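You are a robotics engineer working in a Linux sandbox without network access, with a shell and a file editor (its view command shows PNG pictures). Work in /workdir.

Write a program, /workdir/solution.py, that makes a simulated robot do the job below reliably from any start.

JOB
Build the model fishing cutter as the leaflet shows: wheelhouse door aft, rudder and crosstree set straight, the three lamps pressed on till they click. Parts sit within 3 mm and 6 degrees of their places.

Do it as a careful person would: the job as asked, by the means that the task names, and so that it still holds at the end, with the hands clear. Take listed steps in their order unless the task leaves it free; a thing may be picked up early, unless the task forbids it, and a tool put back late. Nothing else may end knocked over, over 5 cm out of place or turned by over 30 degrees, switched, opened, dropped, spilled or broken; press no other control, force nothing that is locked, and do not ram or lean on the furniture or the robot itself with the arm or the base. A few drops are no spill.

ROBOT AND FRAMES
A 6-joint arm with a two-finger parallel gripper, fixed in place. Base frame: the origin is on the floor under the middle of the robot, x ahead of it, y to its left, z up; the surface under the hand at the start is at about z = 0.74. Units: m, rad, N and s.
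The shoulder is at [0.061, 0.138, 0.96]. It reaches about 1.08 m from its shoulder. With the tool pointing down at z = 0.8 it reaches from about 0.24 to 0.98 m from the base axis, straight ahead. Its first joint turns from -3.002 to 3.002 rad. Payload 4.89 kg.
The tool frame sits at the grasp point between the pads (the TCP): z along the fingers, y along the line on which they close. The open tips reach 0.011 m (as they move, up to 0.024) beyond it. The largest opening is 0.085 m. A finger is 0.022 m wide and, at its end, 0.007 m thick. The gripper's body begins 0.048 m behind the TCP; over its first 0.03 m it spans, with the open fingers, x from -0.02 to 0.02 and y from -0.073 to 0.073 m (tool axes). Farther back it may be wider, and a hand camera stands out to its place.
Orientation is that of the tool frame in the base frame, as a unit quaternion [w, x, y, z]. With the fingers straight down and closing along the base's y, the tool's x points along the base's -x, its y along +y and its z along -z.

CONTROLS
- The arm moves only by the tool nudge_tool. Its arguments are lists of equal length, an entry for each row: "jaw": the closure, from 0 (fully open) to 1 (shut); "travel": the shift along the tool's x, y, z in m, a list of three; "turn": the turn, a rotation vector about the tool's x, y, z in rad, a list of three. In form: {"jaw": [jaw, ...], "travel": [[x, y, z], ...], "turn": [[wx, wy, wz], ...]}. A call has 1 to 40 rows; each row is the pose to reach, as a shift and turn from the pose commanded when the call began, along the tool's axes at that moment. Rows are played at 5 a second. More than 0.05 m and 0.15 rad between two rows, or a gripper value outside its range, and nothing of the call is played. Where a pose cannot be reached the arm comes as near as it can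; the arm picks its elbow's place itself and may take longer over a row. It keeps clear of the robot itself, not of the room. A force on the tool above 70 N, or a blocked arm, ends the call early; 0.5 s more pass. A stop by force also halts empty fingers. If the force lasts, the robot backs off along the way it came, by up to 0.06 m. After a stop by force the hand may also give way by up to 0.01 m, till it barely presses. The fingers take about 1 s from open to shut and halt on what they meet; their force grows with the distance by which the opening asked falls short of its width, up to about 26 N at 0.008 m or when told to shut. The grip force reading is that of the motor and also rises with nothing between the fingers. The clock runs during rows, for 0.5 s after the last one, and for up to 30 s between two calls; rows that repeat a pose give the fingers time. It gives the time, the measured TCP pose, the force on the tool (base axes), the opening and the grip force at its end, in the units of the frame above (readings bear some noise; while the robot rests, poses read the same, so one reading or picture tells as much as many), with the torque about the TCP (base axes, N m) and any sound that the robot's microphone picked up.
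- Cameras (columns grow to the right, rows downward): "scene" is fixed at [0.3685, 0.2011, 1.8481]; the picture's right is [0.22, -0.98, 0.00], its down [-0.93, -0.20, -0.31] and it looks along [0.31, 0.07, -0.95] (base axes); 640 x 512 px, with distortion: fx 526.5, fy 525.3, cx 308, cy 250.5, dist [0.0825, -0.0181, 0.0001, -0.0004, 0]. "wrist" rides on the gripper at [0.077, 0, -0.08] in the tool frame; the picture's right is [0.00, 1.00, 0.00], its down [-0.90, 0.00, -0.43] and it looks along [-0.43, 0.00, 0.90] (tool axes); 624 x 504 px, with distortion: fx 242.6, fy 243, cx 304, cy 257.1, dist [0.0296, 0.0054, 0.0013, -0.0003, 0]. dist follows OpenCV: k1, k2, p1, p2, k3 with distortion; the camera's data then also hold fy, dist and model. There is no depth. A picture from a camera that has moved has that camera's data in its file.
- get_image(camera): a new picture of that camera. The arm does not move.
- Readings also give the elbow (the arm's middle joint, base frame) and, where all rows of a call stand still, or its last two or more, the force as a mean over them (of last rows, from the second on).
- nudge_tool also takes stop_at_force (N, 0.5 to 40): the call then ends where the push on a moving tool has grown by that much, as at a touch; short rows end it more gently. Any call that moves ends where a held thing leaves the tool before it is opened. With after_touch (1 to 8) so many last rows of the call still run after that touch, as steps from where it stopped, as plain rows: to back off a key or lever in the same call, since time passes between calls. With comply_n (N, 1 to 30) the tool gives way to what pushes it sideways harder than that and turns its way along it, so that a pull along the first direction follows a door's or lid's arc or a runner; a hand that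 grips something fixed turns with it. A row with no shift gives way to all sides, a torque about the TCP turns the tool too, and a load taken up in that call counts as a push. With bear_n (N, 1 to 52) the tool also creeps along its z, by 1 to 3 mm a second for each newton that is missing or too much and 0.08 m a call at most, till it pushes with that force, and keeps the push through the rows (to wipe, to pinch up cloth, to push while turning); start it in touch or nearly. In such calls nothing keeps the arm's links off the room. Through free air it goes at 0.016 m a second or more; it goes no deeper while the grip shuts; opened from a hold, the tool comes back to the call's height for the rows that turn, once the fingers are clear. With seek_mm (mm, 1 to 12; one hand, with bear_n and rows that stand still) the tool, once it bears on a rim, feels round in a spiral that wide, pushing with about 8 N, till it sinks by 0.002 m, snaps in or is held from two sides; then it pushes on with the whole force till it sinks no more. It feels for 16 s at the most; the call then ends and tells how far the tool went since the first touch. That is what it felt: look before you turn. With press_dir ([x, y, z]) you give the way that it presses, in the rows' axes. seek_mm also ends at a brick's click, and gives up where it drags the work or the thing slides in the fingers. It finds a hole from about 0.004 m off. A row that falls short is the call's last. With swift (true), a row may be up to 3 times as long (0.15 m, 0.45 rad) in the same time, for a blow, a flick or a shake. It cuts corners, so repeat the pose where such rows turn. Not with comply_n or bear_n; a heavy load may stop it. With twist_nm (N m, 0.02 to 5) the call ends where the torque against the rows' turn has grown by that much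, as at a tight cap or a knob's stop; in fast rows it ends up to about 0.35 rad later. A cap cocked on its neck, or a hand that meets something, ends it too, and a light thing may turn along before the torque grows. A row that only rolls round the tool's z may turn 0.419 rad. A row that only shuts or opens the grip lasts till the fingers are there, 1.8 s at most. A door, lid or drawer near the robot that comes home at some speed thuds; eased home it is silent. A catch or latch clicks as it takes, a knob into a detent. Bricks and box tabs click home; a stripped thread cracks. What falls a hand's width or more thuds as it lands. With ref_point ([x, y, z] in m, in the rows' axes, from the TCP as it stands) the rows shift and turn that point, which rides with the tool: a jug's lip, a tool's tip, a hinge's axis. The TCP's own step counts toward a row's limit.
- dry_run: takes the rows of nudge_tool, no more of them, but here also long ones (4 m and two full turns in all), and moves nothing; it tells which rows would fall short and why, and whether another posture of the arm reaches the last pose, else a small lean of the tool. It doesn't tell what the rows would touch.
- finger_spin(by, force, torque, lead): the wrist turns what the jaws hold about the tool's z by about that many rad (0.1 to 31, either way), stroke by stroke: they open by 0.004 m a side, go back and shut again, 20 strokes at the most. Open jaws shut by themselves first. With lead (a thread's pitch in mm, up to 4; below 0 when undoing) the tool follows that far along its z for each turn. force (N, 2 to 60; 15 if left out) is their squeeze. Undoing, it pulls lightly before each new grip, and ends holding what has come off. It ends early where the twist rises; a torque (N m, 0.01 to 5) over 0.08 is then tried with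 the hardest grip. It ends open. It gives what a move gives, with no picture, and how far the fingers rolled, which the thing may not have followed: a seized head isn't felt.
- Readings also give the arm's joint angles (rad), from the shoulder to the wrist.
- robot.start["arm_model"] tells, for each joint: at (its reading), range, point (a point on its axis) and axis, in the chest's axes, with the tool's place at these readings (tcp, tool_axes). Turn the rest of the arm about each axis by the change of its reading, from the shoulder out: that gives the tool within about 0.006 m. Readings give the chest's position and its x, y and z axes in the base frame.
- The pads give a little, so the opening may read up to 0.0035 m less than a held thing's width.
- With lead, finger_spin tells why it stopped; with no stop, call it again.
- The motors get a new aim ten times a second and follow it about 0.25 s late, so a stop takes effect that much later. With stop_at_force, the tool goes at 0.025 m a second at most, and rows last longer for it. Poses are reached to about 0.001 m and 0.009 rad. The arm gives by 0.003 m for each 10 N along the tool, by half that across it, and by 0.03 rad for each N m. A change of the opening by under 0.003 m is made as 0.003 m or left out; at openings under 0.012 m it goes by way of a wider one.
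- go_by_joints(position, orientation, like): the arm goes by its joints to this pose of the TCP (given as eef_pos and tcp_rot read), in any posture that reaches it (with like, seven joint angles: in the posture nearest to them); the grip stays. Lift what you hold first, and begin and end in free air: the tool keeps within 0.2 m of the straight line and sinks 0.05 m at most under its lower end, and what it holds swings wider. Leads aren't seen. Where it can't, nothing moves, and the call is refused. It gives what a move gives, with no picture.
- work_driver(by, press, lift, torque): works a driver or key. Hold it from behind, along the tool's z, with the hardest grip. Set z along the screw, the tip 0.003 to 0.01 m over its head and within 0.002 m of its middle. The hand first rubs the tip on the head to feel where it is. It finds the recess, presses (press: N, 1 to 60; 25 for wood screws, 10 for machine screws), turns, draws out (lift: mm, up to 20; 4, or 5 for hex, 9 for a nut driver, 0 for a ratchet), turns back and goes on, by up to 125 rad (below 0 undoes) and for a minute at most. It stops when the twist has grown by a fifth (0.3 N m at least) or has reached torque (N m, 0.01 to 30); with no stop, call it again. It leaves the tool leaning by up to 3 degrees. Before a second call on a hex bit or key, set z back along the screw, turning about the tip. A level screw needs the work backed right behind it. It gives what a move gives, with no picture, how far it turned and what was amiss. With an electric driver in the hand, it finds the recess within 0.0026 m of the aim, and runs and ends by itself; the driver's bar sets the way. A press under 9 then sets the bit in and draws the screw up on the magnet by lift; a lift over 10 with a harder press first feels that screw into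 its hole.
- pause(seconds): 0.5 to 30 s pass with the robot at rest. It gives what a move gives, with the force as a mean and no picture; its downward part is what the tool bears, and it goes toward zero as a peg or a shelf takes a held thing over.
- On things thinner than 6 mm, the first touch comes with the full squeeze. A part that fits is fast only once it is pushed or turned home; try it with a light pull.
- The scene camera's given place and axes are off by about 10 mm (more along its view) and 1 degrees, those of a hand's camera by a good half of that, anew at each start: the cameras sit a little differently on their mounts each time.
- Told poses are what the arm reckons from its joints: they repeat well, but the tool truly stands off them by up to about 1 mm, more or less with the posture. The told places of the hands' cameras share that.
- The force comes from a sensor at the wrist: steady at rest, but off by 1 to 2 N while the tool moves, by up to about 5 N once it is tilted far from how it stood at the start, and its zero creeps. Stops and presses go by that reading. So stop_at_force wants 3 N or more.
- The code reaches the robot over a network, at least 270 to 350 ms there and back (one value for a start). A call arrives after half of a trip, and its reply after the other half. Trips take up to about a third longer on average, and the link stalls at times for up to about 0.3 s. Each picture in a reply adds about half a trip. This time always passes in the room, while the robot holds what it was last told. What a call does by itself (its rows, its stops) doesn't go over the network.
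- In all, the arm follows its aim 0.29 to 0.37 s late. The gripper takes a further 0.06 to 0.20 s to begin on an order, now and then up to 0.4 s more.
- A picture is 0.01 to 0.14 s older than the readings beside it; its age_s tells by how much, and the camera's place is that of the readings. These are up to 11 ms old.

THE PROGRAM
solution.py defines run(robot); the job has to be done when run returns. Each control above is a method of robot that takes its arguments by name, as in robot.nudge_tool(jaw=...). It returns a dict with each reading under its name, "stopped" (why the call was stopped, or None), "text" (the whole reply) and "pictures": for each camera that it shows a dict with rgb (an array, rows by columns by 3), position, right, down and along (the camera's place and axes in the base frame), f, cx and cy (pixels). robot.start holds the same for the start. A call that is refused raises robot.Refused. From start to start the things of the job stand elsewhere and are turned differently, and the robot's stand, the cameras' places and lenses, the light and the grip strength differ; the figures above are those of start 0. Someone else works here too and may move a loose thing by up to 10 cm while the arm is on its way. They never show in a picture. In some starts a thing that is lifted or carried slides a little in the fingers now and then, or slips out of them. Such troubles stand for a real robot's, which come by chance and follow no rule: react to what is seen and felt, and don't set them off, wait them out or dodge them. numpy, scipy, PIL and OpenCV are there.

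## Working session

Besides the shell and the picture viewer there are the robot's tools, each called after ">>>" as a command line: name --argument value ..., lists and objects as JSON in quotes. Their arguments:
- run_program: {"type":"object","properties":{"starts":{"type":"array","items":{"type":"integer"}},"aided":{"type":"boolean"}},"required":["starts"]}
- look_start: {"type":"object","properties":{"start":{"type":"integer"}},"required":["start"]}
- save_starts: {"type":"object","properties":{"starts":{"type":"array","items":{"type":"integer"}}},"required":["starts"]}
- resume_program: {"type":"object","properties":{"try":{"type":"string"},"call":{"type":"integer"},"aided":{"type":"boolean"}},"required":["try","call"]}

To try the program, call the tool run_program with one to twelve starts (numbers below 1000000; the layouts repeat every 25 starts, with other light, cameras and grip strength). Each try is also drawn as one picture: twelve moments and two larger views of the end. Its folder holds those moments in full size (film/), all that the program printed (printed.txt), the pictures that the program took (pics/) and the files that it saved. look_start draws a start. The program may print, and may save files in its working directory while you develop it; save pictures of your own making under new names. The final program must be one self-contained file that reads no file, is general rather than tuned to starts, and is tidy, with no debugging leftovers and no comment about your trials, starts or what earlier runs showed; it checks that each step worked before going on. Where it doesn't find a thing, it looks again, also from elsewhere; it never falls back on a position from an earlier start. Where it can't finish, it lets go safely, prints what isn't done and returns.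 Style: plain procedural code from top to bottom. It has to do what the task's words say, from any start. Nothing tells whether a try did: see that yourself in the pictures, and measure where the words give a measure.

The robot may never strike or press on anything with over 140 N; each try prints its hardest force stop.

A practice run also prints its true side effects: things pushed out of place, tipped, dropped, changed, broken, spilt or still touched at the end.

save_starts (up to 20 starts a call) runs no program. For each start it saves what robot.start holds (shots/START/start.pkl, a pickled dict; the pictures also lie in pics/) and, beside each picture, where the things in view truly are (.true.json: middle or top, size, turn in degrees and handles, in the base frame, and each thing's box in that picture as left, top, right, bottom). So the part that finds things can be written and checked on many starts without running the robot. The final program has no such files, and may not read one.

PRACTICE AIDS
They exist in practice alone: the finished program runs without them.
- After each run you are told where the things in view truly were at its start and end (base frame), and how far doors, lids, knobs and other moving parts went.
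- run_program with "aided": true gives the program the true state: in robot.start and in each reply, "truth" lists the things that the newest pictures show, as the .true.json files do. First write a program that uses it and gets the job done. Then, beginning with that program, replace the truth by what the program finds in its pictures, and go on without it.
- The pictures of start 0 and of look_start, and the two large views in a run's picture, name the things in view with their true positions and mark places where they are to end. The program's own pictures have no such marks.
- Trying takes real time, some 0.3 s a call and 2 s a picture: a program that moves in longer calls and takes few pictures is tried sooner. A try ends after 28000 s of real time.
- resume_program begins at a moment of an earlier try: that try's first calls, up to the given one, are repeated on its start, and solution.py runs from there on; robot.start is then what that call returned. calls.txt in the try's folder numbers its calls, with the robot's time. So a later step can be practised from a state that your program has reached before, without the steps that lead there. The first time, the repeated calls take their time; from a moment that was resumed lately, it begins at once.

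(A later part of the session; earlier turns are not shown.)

```bash
cd /workdir && sed -n 1,420p solution.py
```

```text
"""Builds the model fishing cutter. Lengths are in mm, angles in rad, poses are 4 x 4 matrices."""
import functools
import itertools

import cv2
import numpy as np
from scipy.interpolate import CubicSpline
from scipy.spatial import ConvexHull, KDTree
from scipy.spatial.transform import Rotation

# ---------------------------------------------------------------- poses


def pose(shift=(0, 0, 0), turn=(0, 0, 0)):
    T = np.eye(4)
    T[:3, :3] = cv2.Rodrigues(np.array(turn, float))[0]
    T[:3, 3] = shift
    return T


def inverse(T):
    return np.linalg.inv(T)


def carry(T, points):
    return np.asarray(points, float) @ T[:3, :3].T + T[:3, 3]


def turn_of(T):
    return Rotation.from_matrix(T[:3, :3]).as_rotvec()


def heading(T):
    return np.arctan2(T[1, 0], T[0, 0])


def wrap(angle):
    return (angle + np.pi) % (2 * np.pi) - np.pi


def length(v):
    return np.linalg.norm(v, axis=-1)


def unit(v):
    return v / (length(v)[..., None] + 1e-12)


def shifted(T, by):
    return pose(by) @ T


# ---------------------------------------------------------------- shapes made of convex solids

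FACES = 14
VAGUE = (np.nan, np.nan, np.nan)


def edge(a, b, radius=0.0):
    """Samples along a line: point, direction, and the radius of the tube whose outline they mark."""
    a, b = np.array(a, float), np.array(b, float)
    n = int(np.clip(length(b - a) / 1.5, 1, 24))
    points = a + (b - a) * (np.arange(n)[:, None] + 0.5) / n
    return np.c_[points, np.tile(unit(b - a), (n, 1)), np.full(n, radius)]


def circle(x, y, z, r, radius=0.0):
    a = np.linspace(0, 2 * np.pi, int(np.clip(5 * r, 16, 40)), endpoint=False)
    return np.c_[x + r * np.cos(a), y + r * np.sin(a), z + 0 * a, -np.sin(a), np.cos(a), 0 * a, radius + 0 * a]


def solid(corners, colour, edges=None):
    corners = np.array(corners, float)
    hull = ConvexHull(corners)
    planes = hull.equations[np.unique(hull.equations.round(3), axis=0, return_index=True)[1]]
    if colour is VAGUE:
        edges = []
    if edges is None:
        on = np.abs(corners @ planes[:, :3].T + planes[:, 3]) < 1e-3
        pairs = itertools.combinations(range(len(corners)), 2)
        edges = [edge(corners[i], corners[j]) for i, j in pairs if np.sum(on[i] & on[j]) > 1]
    planes = np.vstack([planes, np.tile([0, 0, 0, -1e3], (FACES - len(planes), 1))])
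    return dict(corners=corners, planes=planes, colour=colour, edges=np.vstack([np.zeros((0, 7))] + edges),
                triangles=corners[hull.simplices])


def block(x0, x1, y0, y1, z0, z1, colour):
    return solid(list(itertools.product((x0, x1), (y0, y1), (z0, z1))), colour)


def slab(x, half_x, half_y, z0, z1, colour):
    return block(x - half_x, x + half_x, -half_y, half_y, z0, z1, colour)


def plate(outline, half_y, colour):
    return solid([(x, y, z) for x, z in outline for y in (-half_y, half_y)], colour)


def rod(x, y, r, z0, z1, colour):
    a = np.arange(12) * np.pi / 6
    corners = [(x + r * np.cos(t), y + r * np.sin(t), z) for t in a for z in (z0, z1)]
    edges = [circle(x, y, z1, r)]
    if z1 - z0 > 1:
        edges += [circle(x, y, z0, r), edge((x, y, z0), (x, y, z1), r), edge((x, y, z0), (x, y, z1), -r)]
    return solid(corners, colour, edges)


def cone(r, z0, z1, colour):
    return solid([(r * np.cos(t), r * np.sin(t), z0) for t in np.arange(12) * np.pi / 6] + [(0, 0, z1)], colour, [])


def bore(x, y, r, z, colour=(30, 25, 20)):
    return rod(x, y, r, z - 0.1, z + 0.05, colour)


def tray(x, half_x, half_y, wall, z0, z1, colour):
    return [block(x - half_x, x - half_x + wall, -half_y, half_y, z0, z1, colour),
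            block(x + half_x - wall, x + half_x, -half_y, half_y, z0, z1, colour),
            block(x - half_x, x + half_x, -half_y, wall - half_y, z0, z1, colour),
            block(x - half_x, x + half_x, half_y - wall, half_y, z0, z1, colour)]


def shape(solids):
    low = np.array([s["corners"].min(0) for s in solids])
    high = np.array([s["corners"].max(0) for s in solids])
    return dict(solids=solids, planes=np.array([s["planes"] for s in solids]),
                corners=np.vstack([s["corners"] for s in solids]), edges=np.vstack([s["edges"] for s in solids]),
                colours=np.array([s["colour"] for s in solids], float),
                middles=(low + high) / 2, radii=length(high - low) / 2,
                middle=(low.min(0) + high.max(0)) / 2, radius=length(high.max(0) - low.min(0)) / 2)


def skin(body):
    """Points all over a shape's surface."""
    if "skin" not in body:
        spacing, points = np.clip(body["radius"] / 30, 3, 12), [body["corners"]]
        for a, b, c in np.vstack([s["triangles"] for s in body["solids"]]):
            n = int(max(length(a - b), length(b - c), length(c - a)) / spacing) + 1
            i, j = np.triu_indices(n + 1)
            points.append((np.outer(i, a) + np.outer(j - i, b) + np.outer(n - j, c)) / n)
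        points = np.vstack(points)
        body["skin"] = points[np.unique((points / spacing).round(), axis=0, return_index=True)[1]]
    return body["skin"]



# ---------------------------------------------------------------- the kit: x forward, y to port, z up from a part's foot

CLOTH = (108, 138, 112)
WHITE, WOOD, TEAK, DECK = (300, 300, 300), (265, 210, 150), (235, 180, 95), (215, 171, 116)
BRASS, RED, ORANGE, GLASS = (235, 195, 70), (275, 105, 85), (250, 168, 85), (195, 220, 228)
BLACK, GREY, IRON, STEEL, SKY = (12, 10, 8), (80, 74, 62), (85, 88, 88), (130, 137, 143), (182, 245, 285)
RAIL = [(-182.7, 0, 91.2), (-176, 21.6, 90.5), (-155, 41.3, 89.6), (-110, 57.3, 88.3), (-50, 62.9, 87), (10, 63.2, 87),
        (70, 59.1, 88.8), (120, 47.3, 92.2), (165, 26.4, 96.4), (194, 1.0, 100.9)]


def hull_body():
    mirrored = [(x, -y, z) for x, y, z in RAIL[:0:-1]] + RAIL
    spline = CubicSpline(np.arange(len(mirrored)), mirrored)
    t = np.linspace(0, len(mirrored) - 1, 55)
    outer = spline(t)
    inner = outer + 3.5 * unit(np.cross(spline(t, 1), (0, 0, 1)))
    solids = []
    for i in range(len(t) - 1):
        top, along = np.array([outer[i], outer[i + 1], inner[i], inner[i + 1]]), unit(spline(t[i], 1))
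        marks = [edge(p - along, p + along) for p in (outer[i], inner[i])]
        solids.append(solid(np.vstack([top, top * (0.98, 0.98, 0) + (0, 0, 81)]), WHITE, marks))
    side = outer[len(t) // 2:]
    for a, b in zip(side[:-3:3], side[3::3]):
        rim = np.array([(p[0] * 0.98, s * p[1] * 0.98, 82) for p in (a, b) for s in (1, -1)])
        solids.append(solid(np.vstack([rim, rim - (0, 0, 1)]), DECK, []))
        solids.append(solid(np.vstack([rim - (0, 0, 0.5), rim * (0.95, 0.8, 0.4)]), VAGUE))
    solids += [slab(0, 132, 52, 0, 10, VAGUE), slab(0, 80, 36, 10, 40, VAGUE), block(-188, 172, -4, 4, 16, 70, VAGUE),
               block(186, 200, -4, 4, 60, 108, VAGUE), block(-186, -177, -4, 4, 60, 94, VAGUE)]
    return solids + tray(5.5, 24.1, 27.1, 4.3, 82, 93.8, WHITE) + tray(55.5, 14, 24, 3, 82, 88.7, (204, 157, 100)) + [
        slab(5.5, 19.8, 22.8, 82, 82.5, (53, 43, 34)),
        rod(95.5, 0, 10.6, 82, 103.8, WHITE), bore(95.5, 0, 6, 103.8, GREY),
        slab(-154.5, 8.1, 8.1, 82, 103.8, WHITE), slab(-154.5, 4.25, 4.25, 103.7, 103.85, GREY),
        rod(139.5, 0, 4, 82, 96.5, WOOD), rod(-193.3, 0, 6.6, 48.5, 76, BRASS), bore(-193.3, 0, 3.2, 76),
        rod(-101.5, 16, 3, 82, 161.5, WOOD), rod(-101.5, -16, 3, 82, 161.5, WOOD)]


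def deck_seams():
    ends = [(-172, 180), (-172, 172), (-168, 160), (-160, 145), (-148, 125), (-128, 100)]
    return [block(*ends[abs(k)], 8.87 * k - 1.15, 8.87 * k + 1.15, 81.9, 82.03, (134, 101, 64)) for k in range(-5, 6)]


def lamp(colour):
    return shape([rod(0, 0, 7, 0.1, 10.4, BRASS), rod(0, 0, 7.3, 10.4, 21.2, colour), cone(7.3, 21.2, 23.7, colour),
                  bore(0, 0, 3.4, 0.1, (75, 35, 5))])


def lifebuoy():
    solids = []
    for i in range(12):
        ends = [pose(turn=(0, 0, (i + k) * np.pi / 6)) for k in (-0.5, 0.5)]
        section = [(11.9 + 5.4 * np.cos(a), 0, 5 + 5 * np.sin(a)) for a in np.arange(8) * np.pi / 4]
        a, b = (carry(T, (12, 0, 5)) for T in ends)
        marks = [edge(a, b, 5.7), edge(a, b, -5.7), edge(*(carry(ends[0], (r, 0, 9.7)) for r in (9.5, 13.5)))]
        solids.append(solid(np.vstack([carry(T, section) for T in ends]), WHITE if i % 3 == 0 else RED, marks))
    return shape(solids)


def dowel_holes(x, z, colour):
    return [bore(x, y, 3.5, z, colour) for y in (-16, 16)]


def leaflet():
    return shape([plate([(1, 2.5), (3.5, 3.2), (-45, 87.3), (-48, 86.3)], 210, (315, 308, 302)),
                  plate([(-45, 87.3), (-48, 86.3), (-148, 265), (-153, 262)], 210, VAGUE),
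                  plate([(-4, 0), (-154, 255), (-186, 0)], 208, VAGUE)])


SHAPES = {
    "camera": shape([slab(0, 5, 5, -5, 5, VAGUE)]),
    "plain hull": shape(hull_body()), "hull": shape(hull_body() + deck_seams()),
    "rack": shape([block(-69.6, 34.6, -194.7, 24, 0, 12, (195, 145, 85)), rod(0, 0, 10.5, 12, 33.6, (180, 135, 65)),
                   block(-8, 8, -65, -49, 12, 33.6, (180, 135, 65)), rod(0, -112.7, 5.5, 12, 26, (180, 135, 65)),
                   rod(0, -169.7, 6.5, 12, 71, (180, 135, 65))]),
    "leaflet": leaflet(),
    "casing": shape([slab(0, 50, 28, 0, 20, WHITE), rod(32, 0, 4, 20, 38.6, WOOD)] + dowel_holes(-20, 20, GREY)),
    "wheelhouse": shape([slab(0, 23.8, 24.7, 0, 40.2, (190, 140, 95)), block(-24.2, -23, -9.2, 9.2, 2.5, 37, WHITE)]
                        + [block(x - 6.2, x + 6.2, -25.1, 25.1, 21.3, 35.8, GLASS) for x in (0, 15)]
                        + [block(23, 24.2, y - 6.2, y + 6.2, 21.3, 35.8, GLASS) for y in (-15.5, 0, 15.5)]
                        + dowel_holes(0, 40.2, (45, 15, 0))),
    "roof": shape([slab(0, 28, 29, 0, 8.5, (175, 180, 192))] + dowel_holes(0, 8.5, BLACK) + dowel_holes(0, 0, BLACK)),
    "funnel": shape([rod(0, 0, 9.85, 0, 28.4, IRON), rod(0, 0, 9.85, 28.4, 38.8, (235, 208, 85)),
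                     rod(0, 0, 9.85, 38.8, 48, IRON), bore(0, 0, 4.35, 48, BLACK)]),
    "hatch": shape([slab(0, 19.3, 22.3, 0, 7.5, VAGUE), slab(0, 25, 28, 7.5, 15.5, (83, 136, 97)), rod(0, 0, 5.5, 15.5, 30.3, WOOD)]),
    "box": shape([slab(0, 10.5, 20.5, 0, 4.3, (190, 115, 45)), slab(0, 14, 24, 4.3, 16, ORANGE), slab(0, 7, 18, 16, 17, VAGUE)]
                 + tray(0, 14, 24, 3.1, 16, 23, ORANGE)),
    "capstan": shape([rod(0, 0, 11.7, 0.2, 16, IRON), rod(0, 0, 11.9, 16, 25, STEEL), bore(0, 0, 4.2, 25, BLACK),
                      rod(0, 0, 11.7, 0, 0.2, STEEL), bore(0, 0, 4.2, 0, BLACK)]),
    "crosstree": shape([slab(0, 7.1, 34, 0, 8.7, WHITE), bore(0, 0, 3.8, 8.7, GREY), bore(0, 0, 3.8, 0, GREY)]),
    "lifebuoy": lifebuoy(),
    "red lamp": lamp((262, 88, 70)), "green lamp": lamp((65, 210, 108)), "yellow lamp": lamp((292, 264, 118)),
    "main mast": shape([rod(0, 0, 5.6, 0, 105.4, TEAK), rod(0, 0, 3.5, 105.4, 139.4, (330, 330, 330))]),
    "mizzen mast": shape([slab(0, 4, 4, 0, 22, TEAK), rod(0, 0, 5.8, 22, 119.3, TEAK), rod(0, 0, 2.9, 119.3, 135.5, TEAK),
                          plate([(-5, 48.2), (-66.6, 54.3), (-5, 114.2)], 0.8, (245, 145, 98)),
                          plate([(-5, 44.8), (-69.4, 50.6), (-69.4, 54.6), (-5, 48.8)], 2, WOOD)]),
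    "flag": shape([rod(0, 0, 7, 0, 30.7, WOOD), block(-42.5, -6.5, -1, 1, 4, 31, RED),
                   block(-42.7, -6.5, -1.2, 1.2, 15, 20.1, WHITE), block(-22.2, -17.6, -1.25, 1.25, 3.7, 31.3, WHITE)]),
    "rudder": shape([block(-26.3, 4.5, -5.8, 5.8, 0, 19.3, SKY), rod(0, 0, 2.8, -22, 0, VAGUE),
                     plate([(-9.6, 0), (-26.3, 0), (-45.8, -26), (-45.8, -54.3), (-9.6, -54.3)], 3, (140, 80, 55))]),
}


def turns(n, height=None):
    """The poses that look alike: n turns about z and, with a height, the same upside down."""
    alike = [pose(turn=(0, 0, 2 * np.pi * k / n)) for k in range(n)]
    return alike + ([T @ pose((0, 0, height), (np.pi, 0, 0)) for T in alike] if height else [])


ALIKE = {kind: turns(1) for kind in SHAPES}
ALIKE.update({kind: turns(24) for kind in ("funnel", "capstan", "main mast", "red lamp", "green lamp", "yellow lamp")})
ALIKE.update(roof=turns(2, 8.5), hatch=turns(2), box=turns(2), crosstree=turns(2, 8.7), lifebuoy=turns(24, 10))
RACKED = {"main mast": pose((0, 0, 12)), "mizzen mast": pose((0, -57, 12), (0, -0.025, 0)),
          "flag": pose((0, -112.8, 26), (0, -0.044, 0)), "rudder": pose((0, -169.7, 71), (0, -0.045, 0))}

# The leaflet's order: part, what carries it, its place on that, and how far it slides onto its pin or into its socket.
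STEPS = [("casing", "hull", (-81.5, 0, 82), 80), ("rudder", "hull", (-193.3, 0, 76), 24),
         ("wheelhouse", "hull", (-101.5, 0, 102), 60), ("funnel", "casing", (32, 0, 20), 20),
         ("roof", "hull", (-101.5, 0, 142.2), 20),
         ("green lamp", "hull", (-101.5, -16, 151.8), 10), ("red lamp", "hull", (-101.5, 16, 151.8), 10),
         ("hatch", "hull", (5.5, 0, 86.3), 7.5), ("box", "hull", (55.5, 0, 84.4), 4.3), ("capstan", "hull", (139.5, 0, 82), 16),
         ("upper box", "box", (0, 0, 18.7), 4.3), ("lifebuoy", "hatch", (0, 0, 16.5), 14.5),
         ("mizzen mast", "hull", (-154.5, 0, 82), 22), ("main mast", "hull", (95.5, 0, 82), 22),
         ("flag", "mizzen mast", (0, 0, 119.3), 16.5), ("crosstree", "hull", (95.5, 0, 187), 35),
         ("yellow lamp", "hull", (95.5, 0, 211.3), 10.5)]


# ---------------------------------------------------------------- what a camera should see

SHADOW = 20
CHANCE = np.random.default_rng(0)
state = {}


def thing(kind, at, on=None):
    """on is what the pose is given in: None for the base frame, "hand", or another thing."""
    return dict(kind=kind, shape=SHAPES[kind], pose=at, hint=at, on=on, lost=False, fell=False, clicked=False, nudged=0, doubt=0.0)


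def base_of(item):
    return base_of(item["on"]) if isinstance(item["on"], dict) else item


def is_lost(item):
    return base_of(item)["lost"]


def known():
    return [item for item in state["kit"].values() if not is_lost(item)]


def riders(item):
    above = [other for other in state["kit"].values() if other["on"] is item]
    return above + [rider for other in above for rider in riders(other)]


def all_but(things, *items):
    return [other for other in things if not any(other is item for item in items)]


def where(item, view=None):
    if item["on"] is None:
        return item["pose"]
    if isinstance(item["on"], str):
        return (view or state)["hand"] @ item["pose"]
    return where(item["on"], view) @ item["pose"]


def pixels(view, points):
    p = carry(inverse(where(view["camera"], view)), points)
    depth = np.maximum(p[..., 2], 1.0)
    x, y = np.clip(p[..., 0] / depth, -3, 3), np.clip(p[..., 1] / depth, -3, 3)
    (k1, k2, p1, p2, k3), r = view["dist"], x * x + y * y
    gain = 1 + r * (k1 + r * (k2 + r * k3))
    u = x * gain + 2 * p1 * x * y + p2 * (r + 2 * x * x)
    v = y * gain + p1 * (r + 2 * y * y) + 2 * p2 * x * y
    uv = np.stack([u, v], -1) * np.diag(view["lens"])[:2] + view["lens"][:2, 2]
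    return np.where((p[..., 2:] > 10) & (r[..., None] < 4), uv, -1e3)


def rays(view, uv):
    flat = cv2.undistortPoints(np.array(uv, float).reshape(-1, 1, 2), view["lens"], view["dist"]).reshape(-1, 2)
    return unit(np.c_[flat, np.ones(len(flat))] @ where(view["camera"], view)[:3, :3].T)


def eye(view):
    return where(view["camera"], view)[:3, 3]


def at_height(view, uv, z):
    d = rays(view, uv)
    return eye(view) + d * ((z - eye(view)[2]) / np.minimum(d[:, 2], -0.05))[:, None]


def in_picture(view, uv, border=2):
    h, w = view["rgb"].shape[:2]
    return np.all((uv > border) & (uv < (w - 1 - border, h - 1 - border)), axis=-1)


def colour_at(view, uv):
    flat = np.asarray(uv, np.float32).reshape(-1, 2)
    rows = np.resize(flat, (len(flat) // 1000 + 1, 1000, 2))
    found = cv2.remap(view["rgb"], rows, None, cv2.INTER_LINEAR, borderMode=cv2.BORDER_REPLICATE)
    return found.reshape(-1, 3)[:len(flat)].reshape(np.shape(uv)[:-1] + (3,))


def cast(view, directions, things):
    """Distance, colour and index of the thing (-1 for the table) that each ray from the camera meets."""
    origin = eye(view)
    depth = (state["table"] - 1.5 - origin[2]) / np.minimum(directions[:, 2], -1e-3)
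    colour = np.tile(np.array(CLOTH, float), (len(directions), 1))
    owner = np.full(len(directions), -1)
    for k, item in enumerate(things):
        body, T = item["shape"], where(item, view)
        to = carry(T, body["middle"]) - origin
        near = np.flatnonzero((directions @ to) ** 2 > to @ to - body["radius"] ** 2)
        if not len(near):
            continue
        o, d = (origin - T[:3, 3]) @ T[:3, :3], directions[near] @ T[:3, :3]
        to = body["middles"] - o
        ray, part = np.nonzero((d @ to.T) ** 2 > np.sum(to * to, 1) - body["radii"] ** 2)
        normals = body["planes"][:, :, :3]
        slope = (normals[part] @ d[ray, :, None])[:, :, 0] + 1e-12
        t = -(normals @ o + body["planes"][:, :, 3])[part] / slope
        entries = np.where(slope < 0, t, -np.inf)
        face, enter = entries.argmax(1), entries.max(1)
        hit = np.flatnonzero((enter < np.where(slope > 0, t, np.inf).min(1)) & (enter > 0) & (enter < depth[near[ray]]))
        hit = hit[np.argsort(-enter[hit])]
        upward = normals[part[hit], face[hit]] @ T[2, :3]
        seen = near[ray[hit]]
        depth[seen], owner[seen] = enter[hit], k
        lit = body["colours"][part[hit]]
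        colour[seen] = np.maximum(lit - ((25 + 0.33 * lit.mean(1)) * (1 - np.maximum(upward, -0.3)))[:, None], 0)
    return depth, colour, owner


def outline(view, item, things):
    """The item's edges that should show: own coordinates, normal in the picture, step in colour across."""
    T, samples = where(item, view), item["shape"]["edges"]
    points, along = carry(T, samples[:, :3]), samples[:, 3:6] @ T[:3, :3].T
    across = np.cross(along, unit(points - eye(view)))
    points = points + unit(across) * samples[:, 6:]
    index = np.flatnonzero(in_picture(view, pixels(view, points), 4) & (length(across) > 0.15))
    points, along, sight = points[index], along[index], points[index] - eye(view)
    side = unit(across[index]) * length(sight)[:, None] / view["lens"][0, 0]
    depth, colour, owner = cast(view, unit(np.vstack([sight, sight - side, sight + side])), things + view["fingers"])
    colour[owner < 0] -= SHADOW
    n = len(index)
    step = colour[2 * n:] - colour[n:2 * n]
    good = (depth[:n] > length(sight) - 1.5) & (np.nan_to_num(length(step)) > 18)
    uv = pixels(view, points)
    normal = unit(pixels(view, points + along * 0.1) - uv)[:, ::-1] * (1, -1)
    normal *= np.sign(np.sum(normal * (pixels(view, points + side) - uv), 1))[:, None]
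    return dict(points=carry(inverse(T), points[good]), uv=uv[good], normal=normal[good], step=step[good], index=index[good])


def edge_strength(view, uv, normal, step):
    change = colour_at(view, uv + normal) - colour_at(view, uv - normal)
    wanted = np.sum(change * unit(step), -1)
    other_hue = np.std(change - wanted[..., None] * unit(step), -1)
    return (wanted - 0.6 * other_hue) / (0.45 * length(step) + 20)


def snap(view, edges, reach):
    """How far along its normal each edge really lies in the picture, and how clear it is there."""
    offsets = np.arange(-reach - 1, reach + 1.01, 0.5)
    normal = edges["normal"][:, None]
    strength = edge_strength(view, edges["uv"][:, None] + normal * offsets[:, None], normal, edges["step"][:, None])
    before, here, after = strength[:, :-2], strength[:, 1:-1], strength[:, 2:]
    peaks = np.where((here >= before) & (here > after), np.minimum(here, 1.2), 0) * np.exp(-0.5 * (offsets[1:-1] / reach) ** 2)
    rows, best = np.arange(len(peaks)), peaks.argmax(1)
    a, b, c = before[rows, best], here[rows, best], after[rows, best]
    offset = offsets[best + 1] + np.clip(0.25 * (a - c) / np.minimum(a - 2 * b + c, -1e-6), -0.5, 0.5)
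    return offset, np.where((peaks[rows, best] > 0) & (b > 0.12), np.minimum(b, 1.0), 0)
```

```bash
cd /workdir && sed -n 420,860p solution.py
```

```text
def right_colours(views, lamp):
    """The three lamps have the same edges. This tells whether glass and foot show the colours that this lamp has."""
    core, pairs = list(itertools.product((-2, 0, 2), (-2, 0, 2), (3, 6, 15, 18))), []
    for view in views:
        points = carry(where(lamp, view), core)
        _, wanted, owner = cast(view, unit(points - eye(view)), [lamp] + all_but(known(), lamp) + view["fingers"])
        uv = pixels(view, points)
        pairs.append(np.stack([wanted, colour_at(view, uv)])[:, (owner == 0) & in_picture(view, uv)])
    red, green, _ = np.moveaxis(np.hstack(pairs), -1, 0)
    wanted, seen = np.digitize((red - green) / (red + green + 1), (-0.22, 0.27))
    return all(np.mean(seen[wanted == hue] == hue) > 0.6 for hue in range(3) if np.sum(wanted == hue) > 8)


def displaced(T, about, step):
    middle = carry(T, about)
    return pose(middle + step[:3], step[3:]) @ shifted(T, -middle)


def fit(views, shown, free, reaches=(5, 3, 2, 1.5)):
    """Moves the free things, each given with six standard deviations in the axes of what it is on, till the edges
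    of the shown things lie on those in the views. Returns the share of each shown thing's edges that was found."""
    first, things = [item["pose"] for item, _ in free], all_but(known(), *shown) + shown
    spread = np.array([s for _, s in free], float).ravel()
    used, x = np.flatnonzero(spread), np.zeros(np.count_nonzero(spread))

    def settle(values):
        full = np.zeros(len(spread))
        full[used] = values * spread[used]
        for (item, _), T, step in zip(free, first, full.reshape(-1, 6)):
            item["pose"] = displaced(T, item["shape"]["middle"], step)

    def misses(values):
        settle(values)
        return np.concatenate([np.sum((pixels(v, carry(where(item, v), e["points"])) - e["uv"]) * e["normal"], 1) - offset
                               for v, item, e, offset, _ in matches])

    for reach in reaches:
        matches = []
        for view, item in itertools.product(views, shown):
            edges = outline(view, item, things)
            matches.append((view, item, edges) + snap(view, edges, reach))
        trust = np.concatenate([m[4] for m in matches])
        miss = misses(x)
        slopes = np.array([(misses(x + 1e-3 * e) - miss) / 1e-3 for e in np.eye(len(x))]).reshape(len(x), -1).T
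        step = np.zeros(len(x))
        for scale in (reach / 2, reach / 3, reach / 4, reach / 4):
            weight = trust / (1 + ((miss + slopes @ step) / scale) ** 2) / scale ** 2 / 4
            weighted = slopes.T * weight
            step = -np.linalg.solve(weighted @ slopes + np.eye(len(x)), weighted @ miss + x)
        x = x + step
    found = (np.abs(misses(x)) < 1.0) & (trust > 0)
    owner = np.concatenate([np.full(len(m[3]), i % len(shown)) for i, m in enumerate(matches)])
    return [found[owner == i].sum() / max(np.sum(owner == i), 20) * ("lamp" not in item["kind"] or right_colours(views, item))
            for i, item in enumerate(shown)]


def refit(views, item, spread, tries, reaches=(8, 5, 3, 2, 1.5)):
    """Fits the item from its present pose and from others round it, and keeps the best."""
    first, best = item["pose"], (-1, None)
    for k in range(tries):
        item["pose"] = displaced(first, item["shape"]["middle"], CHANCE.normal(size=6) * spread * (k > 0))
        share = fit(views, [item], [(item, spread)], reaches)[0]
        best = max(best, (share, item["pose"]), key=lambda b: b[0])
    item["pose"] = best[1]
    return best[0]


def best_views(views, item, count):
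    """Those of the views that show the item largest."""
    others, sizes = all_but(known(), item, *riders(item)), []
    for view in views:
        points = carry(where(item, view), CHANCE.permutation(item["shape"]["edges"])[:80, :3])
        distance = length(points - eye(view))
        free = cast(view, unit(points - eye(view)), others + view["fingers"])[0] > distance - 3
        share = np.mean(free & in_picture(view, pixels(view, points)))
        sizes.append(share / distance.mean() * (share > 0.35))
    return [views[i] for i in np.argsort(sizes)[::-1][:count] if sizes[i]]


# ---------------------------------------------------------------- the arm: reach, room and motion

FULL_WIDTH, STRETCH, ROLL = 85.2, 803.0, 2.88
UP, POST = np.array([0.0, 0.0, 1.0]), np.array([-105.0, -165.0])
CAMERA_MOUNT = pose((77, 0, -80), (0, -0.4444, 0)) @ pose(turn=(0, 0, np.pi / 2))
MOUNT_PLAY = (8, 6, 12, 0.012, 0.012, 0.012)


class Mishap(Exception):
    """A move did not do what it should: the step is begun anew."""


class GiveUp(Exception):
    """The job can't be finished."""


def tip_reach(width):
    return np.sqrt(58 ** 2 - (width / 2 - 5.5) ** 2) - 33.6


def finger_solids(width, margin=0.0):
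    tip, half, solids = tip_reach(width), width / 2, []
    crank = 0.58 - np.arcsin((half - 5.5) / 58)
    out, back = 40 + 31.7 * np.cos(crank), 84 - 31.7 * np.sin(crank)
    for outline_yz, half_x in (
            ([(half, tip), (half + 7, tip), (half + 7, tip - 38), (half, tip - 38)], 11),
            ([(half + 7, tip - 8), (half + 12.5, tip - 11), (half + 14, tip - 42), (half + 7, tip - 42)], 8),
            ([(half + 1.5, tip - 38), (half + 14, tip - 38), (half + 14, tip - 48), (22, -78), (7, -78), (7, -72)], 19.5),
            ([(half + 7, tip - 36), (half + 20, tip - 36), (half + 33, tip - 46), (out, 5 - back), (out - 2, -9 - back),
              (30, -93), (25, -70)], 13.5)):
        grown = outline_yz + margin * np.sign(outline_yz - np.mean(outline_yz, 0))
        for side in (1, -1):
            solids.append(solid([(x, side * y, z) for y, z in grown for x in (-half_x - margin, half_x + margin)], VAGUE))
    return solids + [block(-20, 20, -37, 37, -78, -48, VAGUE)]


@functools.lru_cache(None)
def hand_shape(width):
    return shape(finger_solids(width) + [rod(0, 0, 44, -200, -78, VAGUE), block(30, 100, -26, 26, -118, -70, VAGUE),
                                         block(-61, -30, -20, 20, -135, -76, VAGUE)])


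def hand_with(width, item=None, hold=None):
    """The hand's shape, with a box round the item where hold is that item's pose in the hand."""
    if item is None:
        return hand_shape(round(width))
    corners = item["shape"]["corners"]
    box = list(itertools.product(*zip(corners.min(0), corners.max(0))))
    return shape(hand_shape(round(width))["solids"] + [solid(carry(hold, box), VAGUE)])


def posture(T):
    """The arm's joints for a hand pose, how far it is stretched, and the roll of its last joint."""
    wrist = T[:3, 3] - 242 * T[:3, 2] - state["shoulder"]
    swing = np.arctan2(wrist[1], wrist[0]) - np.arcsin(min(134 / length(wrist[:2]), 1))
    side = np.array([-np.sin(swing), np.cos(swing), 0])
    out = unit(np.cross(T[:3, 2], side))
    reach = wrist - 100 * out - 134 * side
    stretch = length(reach)
    along = (425 ** 2 - 392 ** 2 + stretch ** 2) / (2 * stretch)
    elbow = unit(reach) * along + np.cross(unit(reach), side) * np.sqrt(max(425 ** 2 - along ** 2, 0))
    joints = state["shoulder"] + np.array([138 * side, elbow + 138 * side, elbow, reach, reach + 134 * side, wrist])
    return joints, stretch, np.arctan2(np.cross(T[:3, 0], out) @ T[:3, 2], -out @ T[:3, 0])


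def distance_to(a, b, points):
    """How far the points are from the line between a and b."""
    share = np.clip((points - a) @ (b - a) / ((b - a) @ (b - a) + 1e-9), 0, 1)
    return length(points - a - np.multiply.outer(share, b - a))


def off_post(joints):
    """The room between the arm and the post that rises from the robot's own body."""
    return min(distance_to(a[:2], b[:2], POST) for a, b in zip(joints, joints[1:4])) - 105


def reachable(T):
    joints, stretch, roll = posture(T)
    return 230 < stretch < STRETCH and abs(roll) < ROLL and T[2, 2] < -0.4 and off_post(joints) > 0


def hand_at(point, pointing, roll):
    """The hand pose with its fingers along pointing and the last joint at roll."""
    T, z = pose(point), unit(np.array(pointing, float))
    y = unit(np.cross(z, (1, 0, 0)))
    T[:3, :3] = np.column_stack([np.cross(y, z), y, z])
    return T @ pose(turn=(0, 0, roll - posture(T)[2]))


def drawn_in(T):
    """The same pose, moved toward the robot or toward its front as far as it takes to be in reach."""
    for _ in range(200):
        joints, stretch, roll = posture(T)
        if stretch < STRETCH - 1 and off_post(joints) > 0:
            break
        out = unit((T[:3, 3] - state["shoulder"]) * (1, 1, 0))
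        way = -out if stretch >= STRETCH - 1 else np.cross(out, UP) * np.sign(out[1])
        T = hand_at(T[:3, 3] + 4 * way, T[:3, 2], roll)
    return T


def obstacles(*without):
    """Points on all other things. One that was merely not seen again is taken to be where it was."""
    standing = [item for item in state["kit"].values() if not (is_lost(item) and base_of(item)["fell"])]
    return np.vstack([carry(where(item), skin(item["shape"])) for item in all_but(standing, state["held"], *without)])


def clearance(T, body, points):
    """The least gap, up to 30 mm, from the hand and the arm to the points."""
    local = carry(inverse(T), points)
    local = local[np.all((local > body["corners"].min(0) - 30) & (local < body["corners"].max(0) + 30), axis=1)]
    planes = body["planes"].reshape(-1, 4)
    gap = (local @ planes[:, :3].T + planes[:, 3]).reshape(len(local), len(body["planes"]), FACES).max(2).min(initial=30)
    joints = posture(T)[0]
    high = points[points[:, 2] > joints[:, 2].min() - 100]
    return min([gap] + [distance_to(a, b, high).min(initial=999) - 68 for a, b in zip(joints, joints[1:])])


def over_table(T, body):
    return carry(T, body["corners"])[:, 2].min() - state["table"]


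def note(reply):
    w, x, y, z = reply["tcp_rot"]
    state["read"] = pose(np.array(reply["eef_pos"]) * 1000, Rotation.from_quat([x, y, z, w]).as_rotvec())
    state["hand"] = shifted(state["read"], state["offset"])
    state["width"] = reply["width"] * 1000
    state["sounds"] += str(reply.get("heard") or "")


def play(poses, **options):
    """Takes the hand through the poses. Returns whether it was stopped on the way."""
    while poses:
        poses = straight(state["hand"], poses[0], 48) + poses[1:]
        rows = [inverse(state["hand"]) @ T for T in poses[:40]]
        rows = list(itertools.takewhile(lambda row: length(turn_of(row)) < 2.2, rows))
        reply = state["robot"].nudge_tool(jaw=[state["jaw"]] * len(rows), travel=[(row[:3, 3] / 1000).tolist() for row in rows],
                                          turn=[turn_of(row).tolist() for row in rows], **options)
        note(reply)
        item = state["held"]
        if item and state["width"] < state["grip"] - 4:
            item.update(pose=where(item), on=None, lost=True, fell=True)
            state["held"] = None
            raise Mishap(f"the {item['kind']} slipped out")
        if reply["stopped"]:
            return True
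        poses = poses[len(rows):]
    return False


def straight(start, end, step=40.0):
    change = inverse(start) @ end
    n = int(max(length(change[:3, 3]) / step, length(turn_of(change)) / 0.11)) + 1
    return [start @ pose(change[:3, 3] * (i + 1) / n, turn_of(change) * (i + 1) / n) for i in range(n)]


def slide(end, step=40.0, **options):
    return play(straight(state["hand"], end, step) + [end], **options)


def set_width(width):
    state["jaw"] = float(np.clip(1 - width / FULL_WIDTH, 0, 1))
    play([state["hand"]] * 4)


def route(start, end, height):
    """Up to the height, round the robot and down again."""
    ends = []
    for T in (start, end):
        x, y, z = T[:3, 3] - state["shoulder"] * (1, 1, 0)
        bearing = np.arctan2(y, x)
        ends.append(np.r_[bearing, np.hypot(x, y), z, T[:3, 2] @ pose(turn=(0, 0, bearing))[:3, :3], posture(T)[2]])
    corners = [ends[0]] + [np.r_[e[:2], max(e[2], height), e[3:]] for e in ends] + [ends[1]]
    poses = [start]
    for a, b in zip(corners, corners[1:]):
        change = np.abs(b - a)
        n = int(max(length(change[:3] * (max(a[1], b[1]), 1, 1)) / 42, (change[0] + length(change[3:6]) + change[6]) / 0.13) + 0.999)
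        for v in np.linspace(a, b, n + 1)[1:]:
            swing = pose(state["shoulder"] * (1, 1, 0), (0, 0, v[0]))
            poses += straight(poses[-1], drawn_in(hand_at(carry(swing, (v[1], 0, v[2])), swing[:3, :3] @ v[3:6], v[6])), 46)
    return poses[1:] + straight(poses[-1], end)


def go(end, width=None):
    """Takes the hand to a pose by the lowest route that is clear, with care where it is tight. Returns whether it got there."""
    held, start, points = state["held"], state["hand"], obstacles()
    body = hand_with(max(state["width"], width or 0), held, held and held["pose"])

    def room(T):
        return min(clearance(T, body, points), over_table(T, body) - 35)

    tight = [(T[:3, 3], min(room(T) - 2, 20)) for T in (start, end)]
    best = (-np.inf, None)
    for height in min(start[2, 3], end[2, 3]) + np.arange(0, 330, 30):
        poses = route(start, end, height)
        spare = min(room(T) - min([20] + [gap for at, gap in tight if length((T[:3, 3] - at)[:2]) < 12]) for T in poses)
        best = max(best, (spare, poses), key=lambda b: b[0])
        if spare >= 0:
            break
    if width is not None:
        state["jaw"] = float(np.clip(1 - width / FULL_WIDTH, 0, 1))
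    for near, poses in itertools.groupby(best[1] + [end], lambda T: clearance(T, body, points) < 10):
        poses = list(poses)
        if play(poses, **(dict(stop_at_force=12) if near else {})):
            return False
        miss = inverse(poses[-1]) @ state["hand"]
        if length(miss[:3, 3]) > 8 or length(turn_of(miss)) > 0.08:
            return False
    return True


def make_view(picture, camera=None, gain=1):
    told = pose(np.array(picture["position"]) * 1000)
    told[:3, :3] = Rotation.from_matrix(np.column_stack([picture[k] for k in ("right", "down", "along")])).as_matrix()
    lens = np.array([[picture["f"], 0, picture["cx"]], [0, picture.get("fy", picture["f"]), picture["cy"]], [0, 0, 1]])
    return dict(rgb=np.float32(picture["rgb"]) * gain, lens=lens, dist=np.array(picture.get("dist", np.zeros(5)), float),
                camera=camera or thing("camera", told), hand=told @ inverse(CAMERA_MOUNT), fingers=[])


def balance(views):
    """Scales the views' colours so that the cloth has its usual one, and returns the gain."""
    some = np.vstack([view["rgb"][::3, ::3].reshape(-1, 3) for view in views])
    green = some[(some[:, 1] > 1.06 * some[:, 0]) & (some[:, 1] > 1.06 * some[:, 2]) & (some[:, 1] > 45)]
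    gain = np.float32(CLOTH / np.median(green, 0)) if len(green) > 300 else 1
    for view in views:
        view["rgb"] *= gain
    return gain


def look():
    picture = state["robot"].get_image(camera="wrist")["pictures"]["wrist"]
    view = make_view(picture, state["camera"], state["gain"])
    view["fingers"] = [dict(shape=shape(finger_solids(state["width"], 0.8)), pose=np.eye(4), on="hand")]
    state["offset"] = view["hand"][:3, 3] - state["read"][:3, 3]
    state["hand"] = shifted(state["read"], state["offset"])
    return view


# ---------------------------------------------------------------- finding things by their colours

FLAT, LOOSE = np.array([1, 1, 0, 0, 0, 1]), np.ones(6)
SEEN, FOUND = 0.42, 0.55


def outline_table(views):
    spots = [np.zeros((0, 2))]
    for view in views:
        rgb = cv2.blur(view["rgb"], (3, 3))
        green = (rgb[..., 1] > 1.12 * rgb[..., 0]) & (rgb[..., 1] > 1.1 * rgb[..., 2]) & (rgb[..., 1] > 50)
        _, label, stats, _ = cv2.connectedComponentsWithStats(cv2.erode(green.astype(np.uint8), np.ones((3, 3))))
        uv = np.argwhere((label > 0) & (stats[label, 4] > 2500))[::5, ::-1]
        if len(uv):
            spots.append(at_height(view, uv, state["table"])[:, :2])
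    if len(spots) == 1:
        raise GiveUp("the table does not show")
    state["corners"] = cv2.boxPoints(cv2.minAreaRect(np.float32(np.vstack(spots)))).astype(float)
    state["sides"] = ConvexHull(state["corners"]).equations


def inside_table(spots):
    return -(np.asarray(spots)[..., :2] @ state["sides"][:, :2].T + state["sides"][:, 2]).max(-1)


def table_grid(spacing):
    spans = (np.arange(low, high, spacing) for low, high in zip(state["corners"].min(0), state["corners"].max(0)))
    spots = np.stack(np.meshgrid(*spans), -1).reshape(-1, 2)
    return spots[inside_table(spots) > 0]


def tones(rgb):
    """Brightness and two colour differences: shade changes mainly the first."""
    return np.asarray(rgb, np.float32) @ np.float32([[1 / 3, 1, 0], [1 / 3, -1, -1], [1 / 3, 0, 1]])


def misfit(seen, wanted):
    bright, red, blue = np.moveaxis(seen - wanted, -1, 0)
    bright = bright - np.clip(bright, -50 - 0.4 * wanted[..., 0], 50)
    tolerance = 13 + 0.22 * np.hypot(wanted[..., 1], wanted[..., 2])
    return 1 - np.exp(-(bright / 30) ** 2 - (red ** 2 + blue ** 2) / tolerance ** 2)


def paint(item):
    """Random points on the open surface of the item and of what it carries: place, normal and tone."""
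    rows = []
    for part in [item] + riders(item):
        body, T = part["shape"], inverse(where(item)) @ where(part)
        triangles = np.vstack([s["triangles"] for s in body["solids"]])
        owner = np.concatenate([np.full(len(s["triangles"]), k) for k, s in enumerate(body["solids"])])
        normals = np.cross(triangles[:, 1] - triangles[:, 0], triangles[:, 2] - triangles[:, 0])
        area = length(normals) * np.isfinite(body["colours"][owner, 0])
        pick = CHANCE.choice(len(area), int(area.sum() * 150 / item["shape"]["radius"] ** 2), p=area / area.sum())
        points = np.sum(CHANCE.dirichlet((1, 1, 1), len(pick))[:, :, None] * triangles[pick], 1)
        inside = np.array([s["corners"].mean(0) for s in body["solids"]])[owner[pick]]
        normals = unit(normals[pick]) * np.sign(np.sum(normals[pick] * (points - inside), 1))[:, None]
        free = (body["planes"] @ np.c_[points + 0.02 * normals, np.ones(len(pick))].T).max(1).min(0) > 0
        rows.append(np.c_[carry(T, points), normals @ T[:3, :3].T, tones(body["colours"][owner[pick]])][free])
    return CHANCE.permutation(np.vstack(rows))[:400]


def explain(view):
    """Notes for each pixel how far off the known things lie, and how little it looks like them."""
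    h, w = view["rgb"].shape[:2]
    grid = np.stack(np.meshgrid(np.arange(1, w + 1, 3), np.arange(1, h + 1, 3)), -1)
    directions = rays(view, grid)
    depth, colour, owner = cast(view, directions, known() + view["fingers"])
    beyond = (owner < 0) & (inside_table(eye(view) + directions * depth[:, None]) < 5)
    layers = np.float32(np.c_[tones(colour), depth, beyond]).reshape(grid.shape[:2] + (5,)).repeat(3, 0).repeat(3, 1)[:h, :w]
    view["tones"], view["depth"] = tones(view["rgb"]), layers[..., 3]
    near = [np.roll(layers[..., :3], by, (0, 1)) for by in ((0, 0), (2, 2), (-2, 2), (2, -2), (-2, -2))]
    view["surprise"] = np.where(layers[..., 4], 0.6, np.min([misfit(view["tones"], tone) for tone in near], 0))


def probe(view, points):
    """Whether the view shows each point, and the surprise and the tone there."""
    uv = pixels(view, points)
    shown = in_picture(view, uv)
    u, v = np.moveaxis(np.where(shown[..., None], uv + 0.5, 0).astype(int), -1, 0)
    surprise = view["surprise"][v, u]
    shown &= (view["depth"][v, u] > length(points - eye(view)) - 3) & np.isfinite(surprise)
    return shown, np.where(shown, surprise, 0), view["tones"][v, u]


def likeness(views, samples, poses):
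    """For each pose: how much better the part there explains the views than the known things do."""
    points = samples[:, :3] @ poses[:, :3, :3].transpose(0, 2, 1) + poses[:, None, :3, 3]
    normals = samples[:, 3:6] @ poses[:, :3, :3].transpose(0, 2, 1)
    gain = np.zeros(len(poses))
    for view in views:
        some = np.flatnonzero(in_picture(view, pixels(view, points[:, :12])).any(1))
        shown, surprise, tone = probe(view, points[some])
        sight = eye(view) - points[some]
        weight = shown * np.maximum(np.sum(normals[some] * unit(sight), -1), 0) * 300 / length(sight)
        gain[some] += np.mean(weight * (surprise - misfit(tone, samples[:, 6:])), 1)
    return gain


def climb(views, samples, T, spread):
    """A random search for the likeliest pose near T. Returns its likeness and the pose."""
    about = samples[:, :3].mean(0)
    for scale in (1, 1, 0.7, 0.5, 0.3, 0.2):
        poses = np.array([T] + [displaced(T, about, step) for step in CHANCE.normal(size=(60, 6)) * spread * scale])
        score = likeness(views, samples, poses)
        T = poses[score.argmax()]
    return score.max(), T


@functools.lru_cache(None)
def rests(kind):
    """The ways in which a part can lie on a flat top, with its middle over the origin, the steadiest first."""
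    body, downs = SHAPES[kind], []
    planes, middle = ConvexHull(body["corners"]).equations, skin(body).mean(0)
    heights = -(planes[:, :3] @ middle + planes[:, 3])
    for i in np.argsort(heights):
        steady = np.max(planes[:, :3] @ (middle + planes[i, :3] * heights[i]) + planes[:, 3]) < 1e-3 and heights[i] < 52
        if steady and all(down @ S[:3, :3] @ planes[i, :3] < 0.8 for down in downs for S in ALIKE[kind]):
            downs.append(planes[i, :3])
    lying = [pose(turn=Rotation.align_vectors([-UP], [down])[0].as_rotvec()) for down in downs]
    return [shifted(T, -np.r_[carry(T, body["middle"])[:2], carry(T, body["corners"])[:, 2].min()]) for T in lying]


def likeliest(found, count):
```

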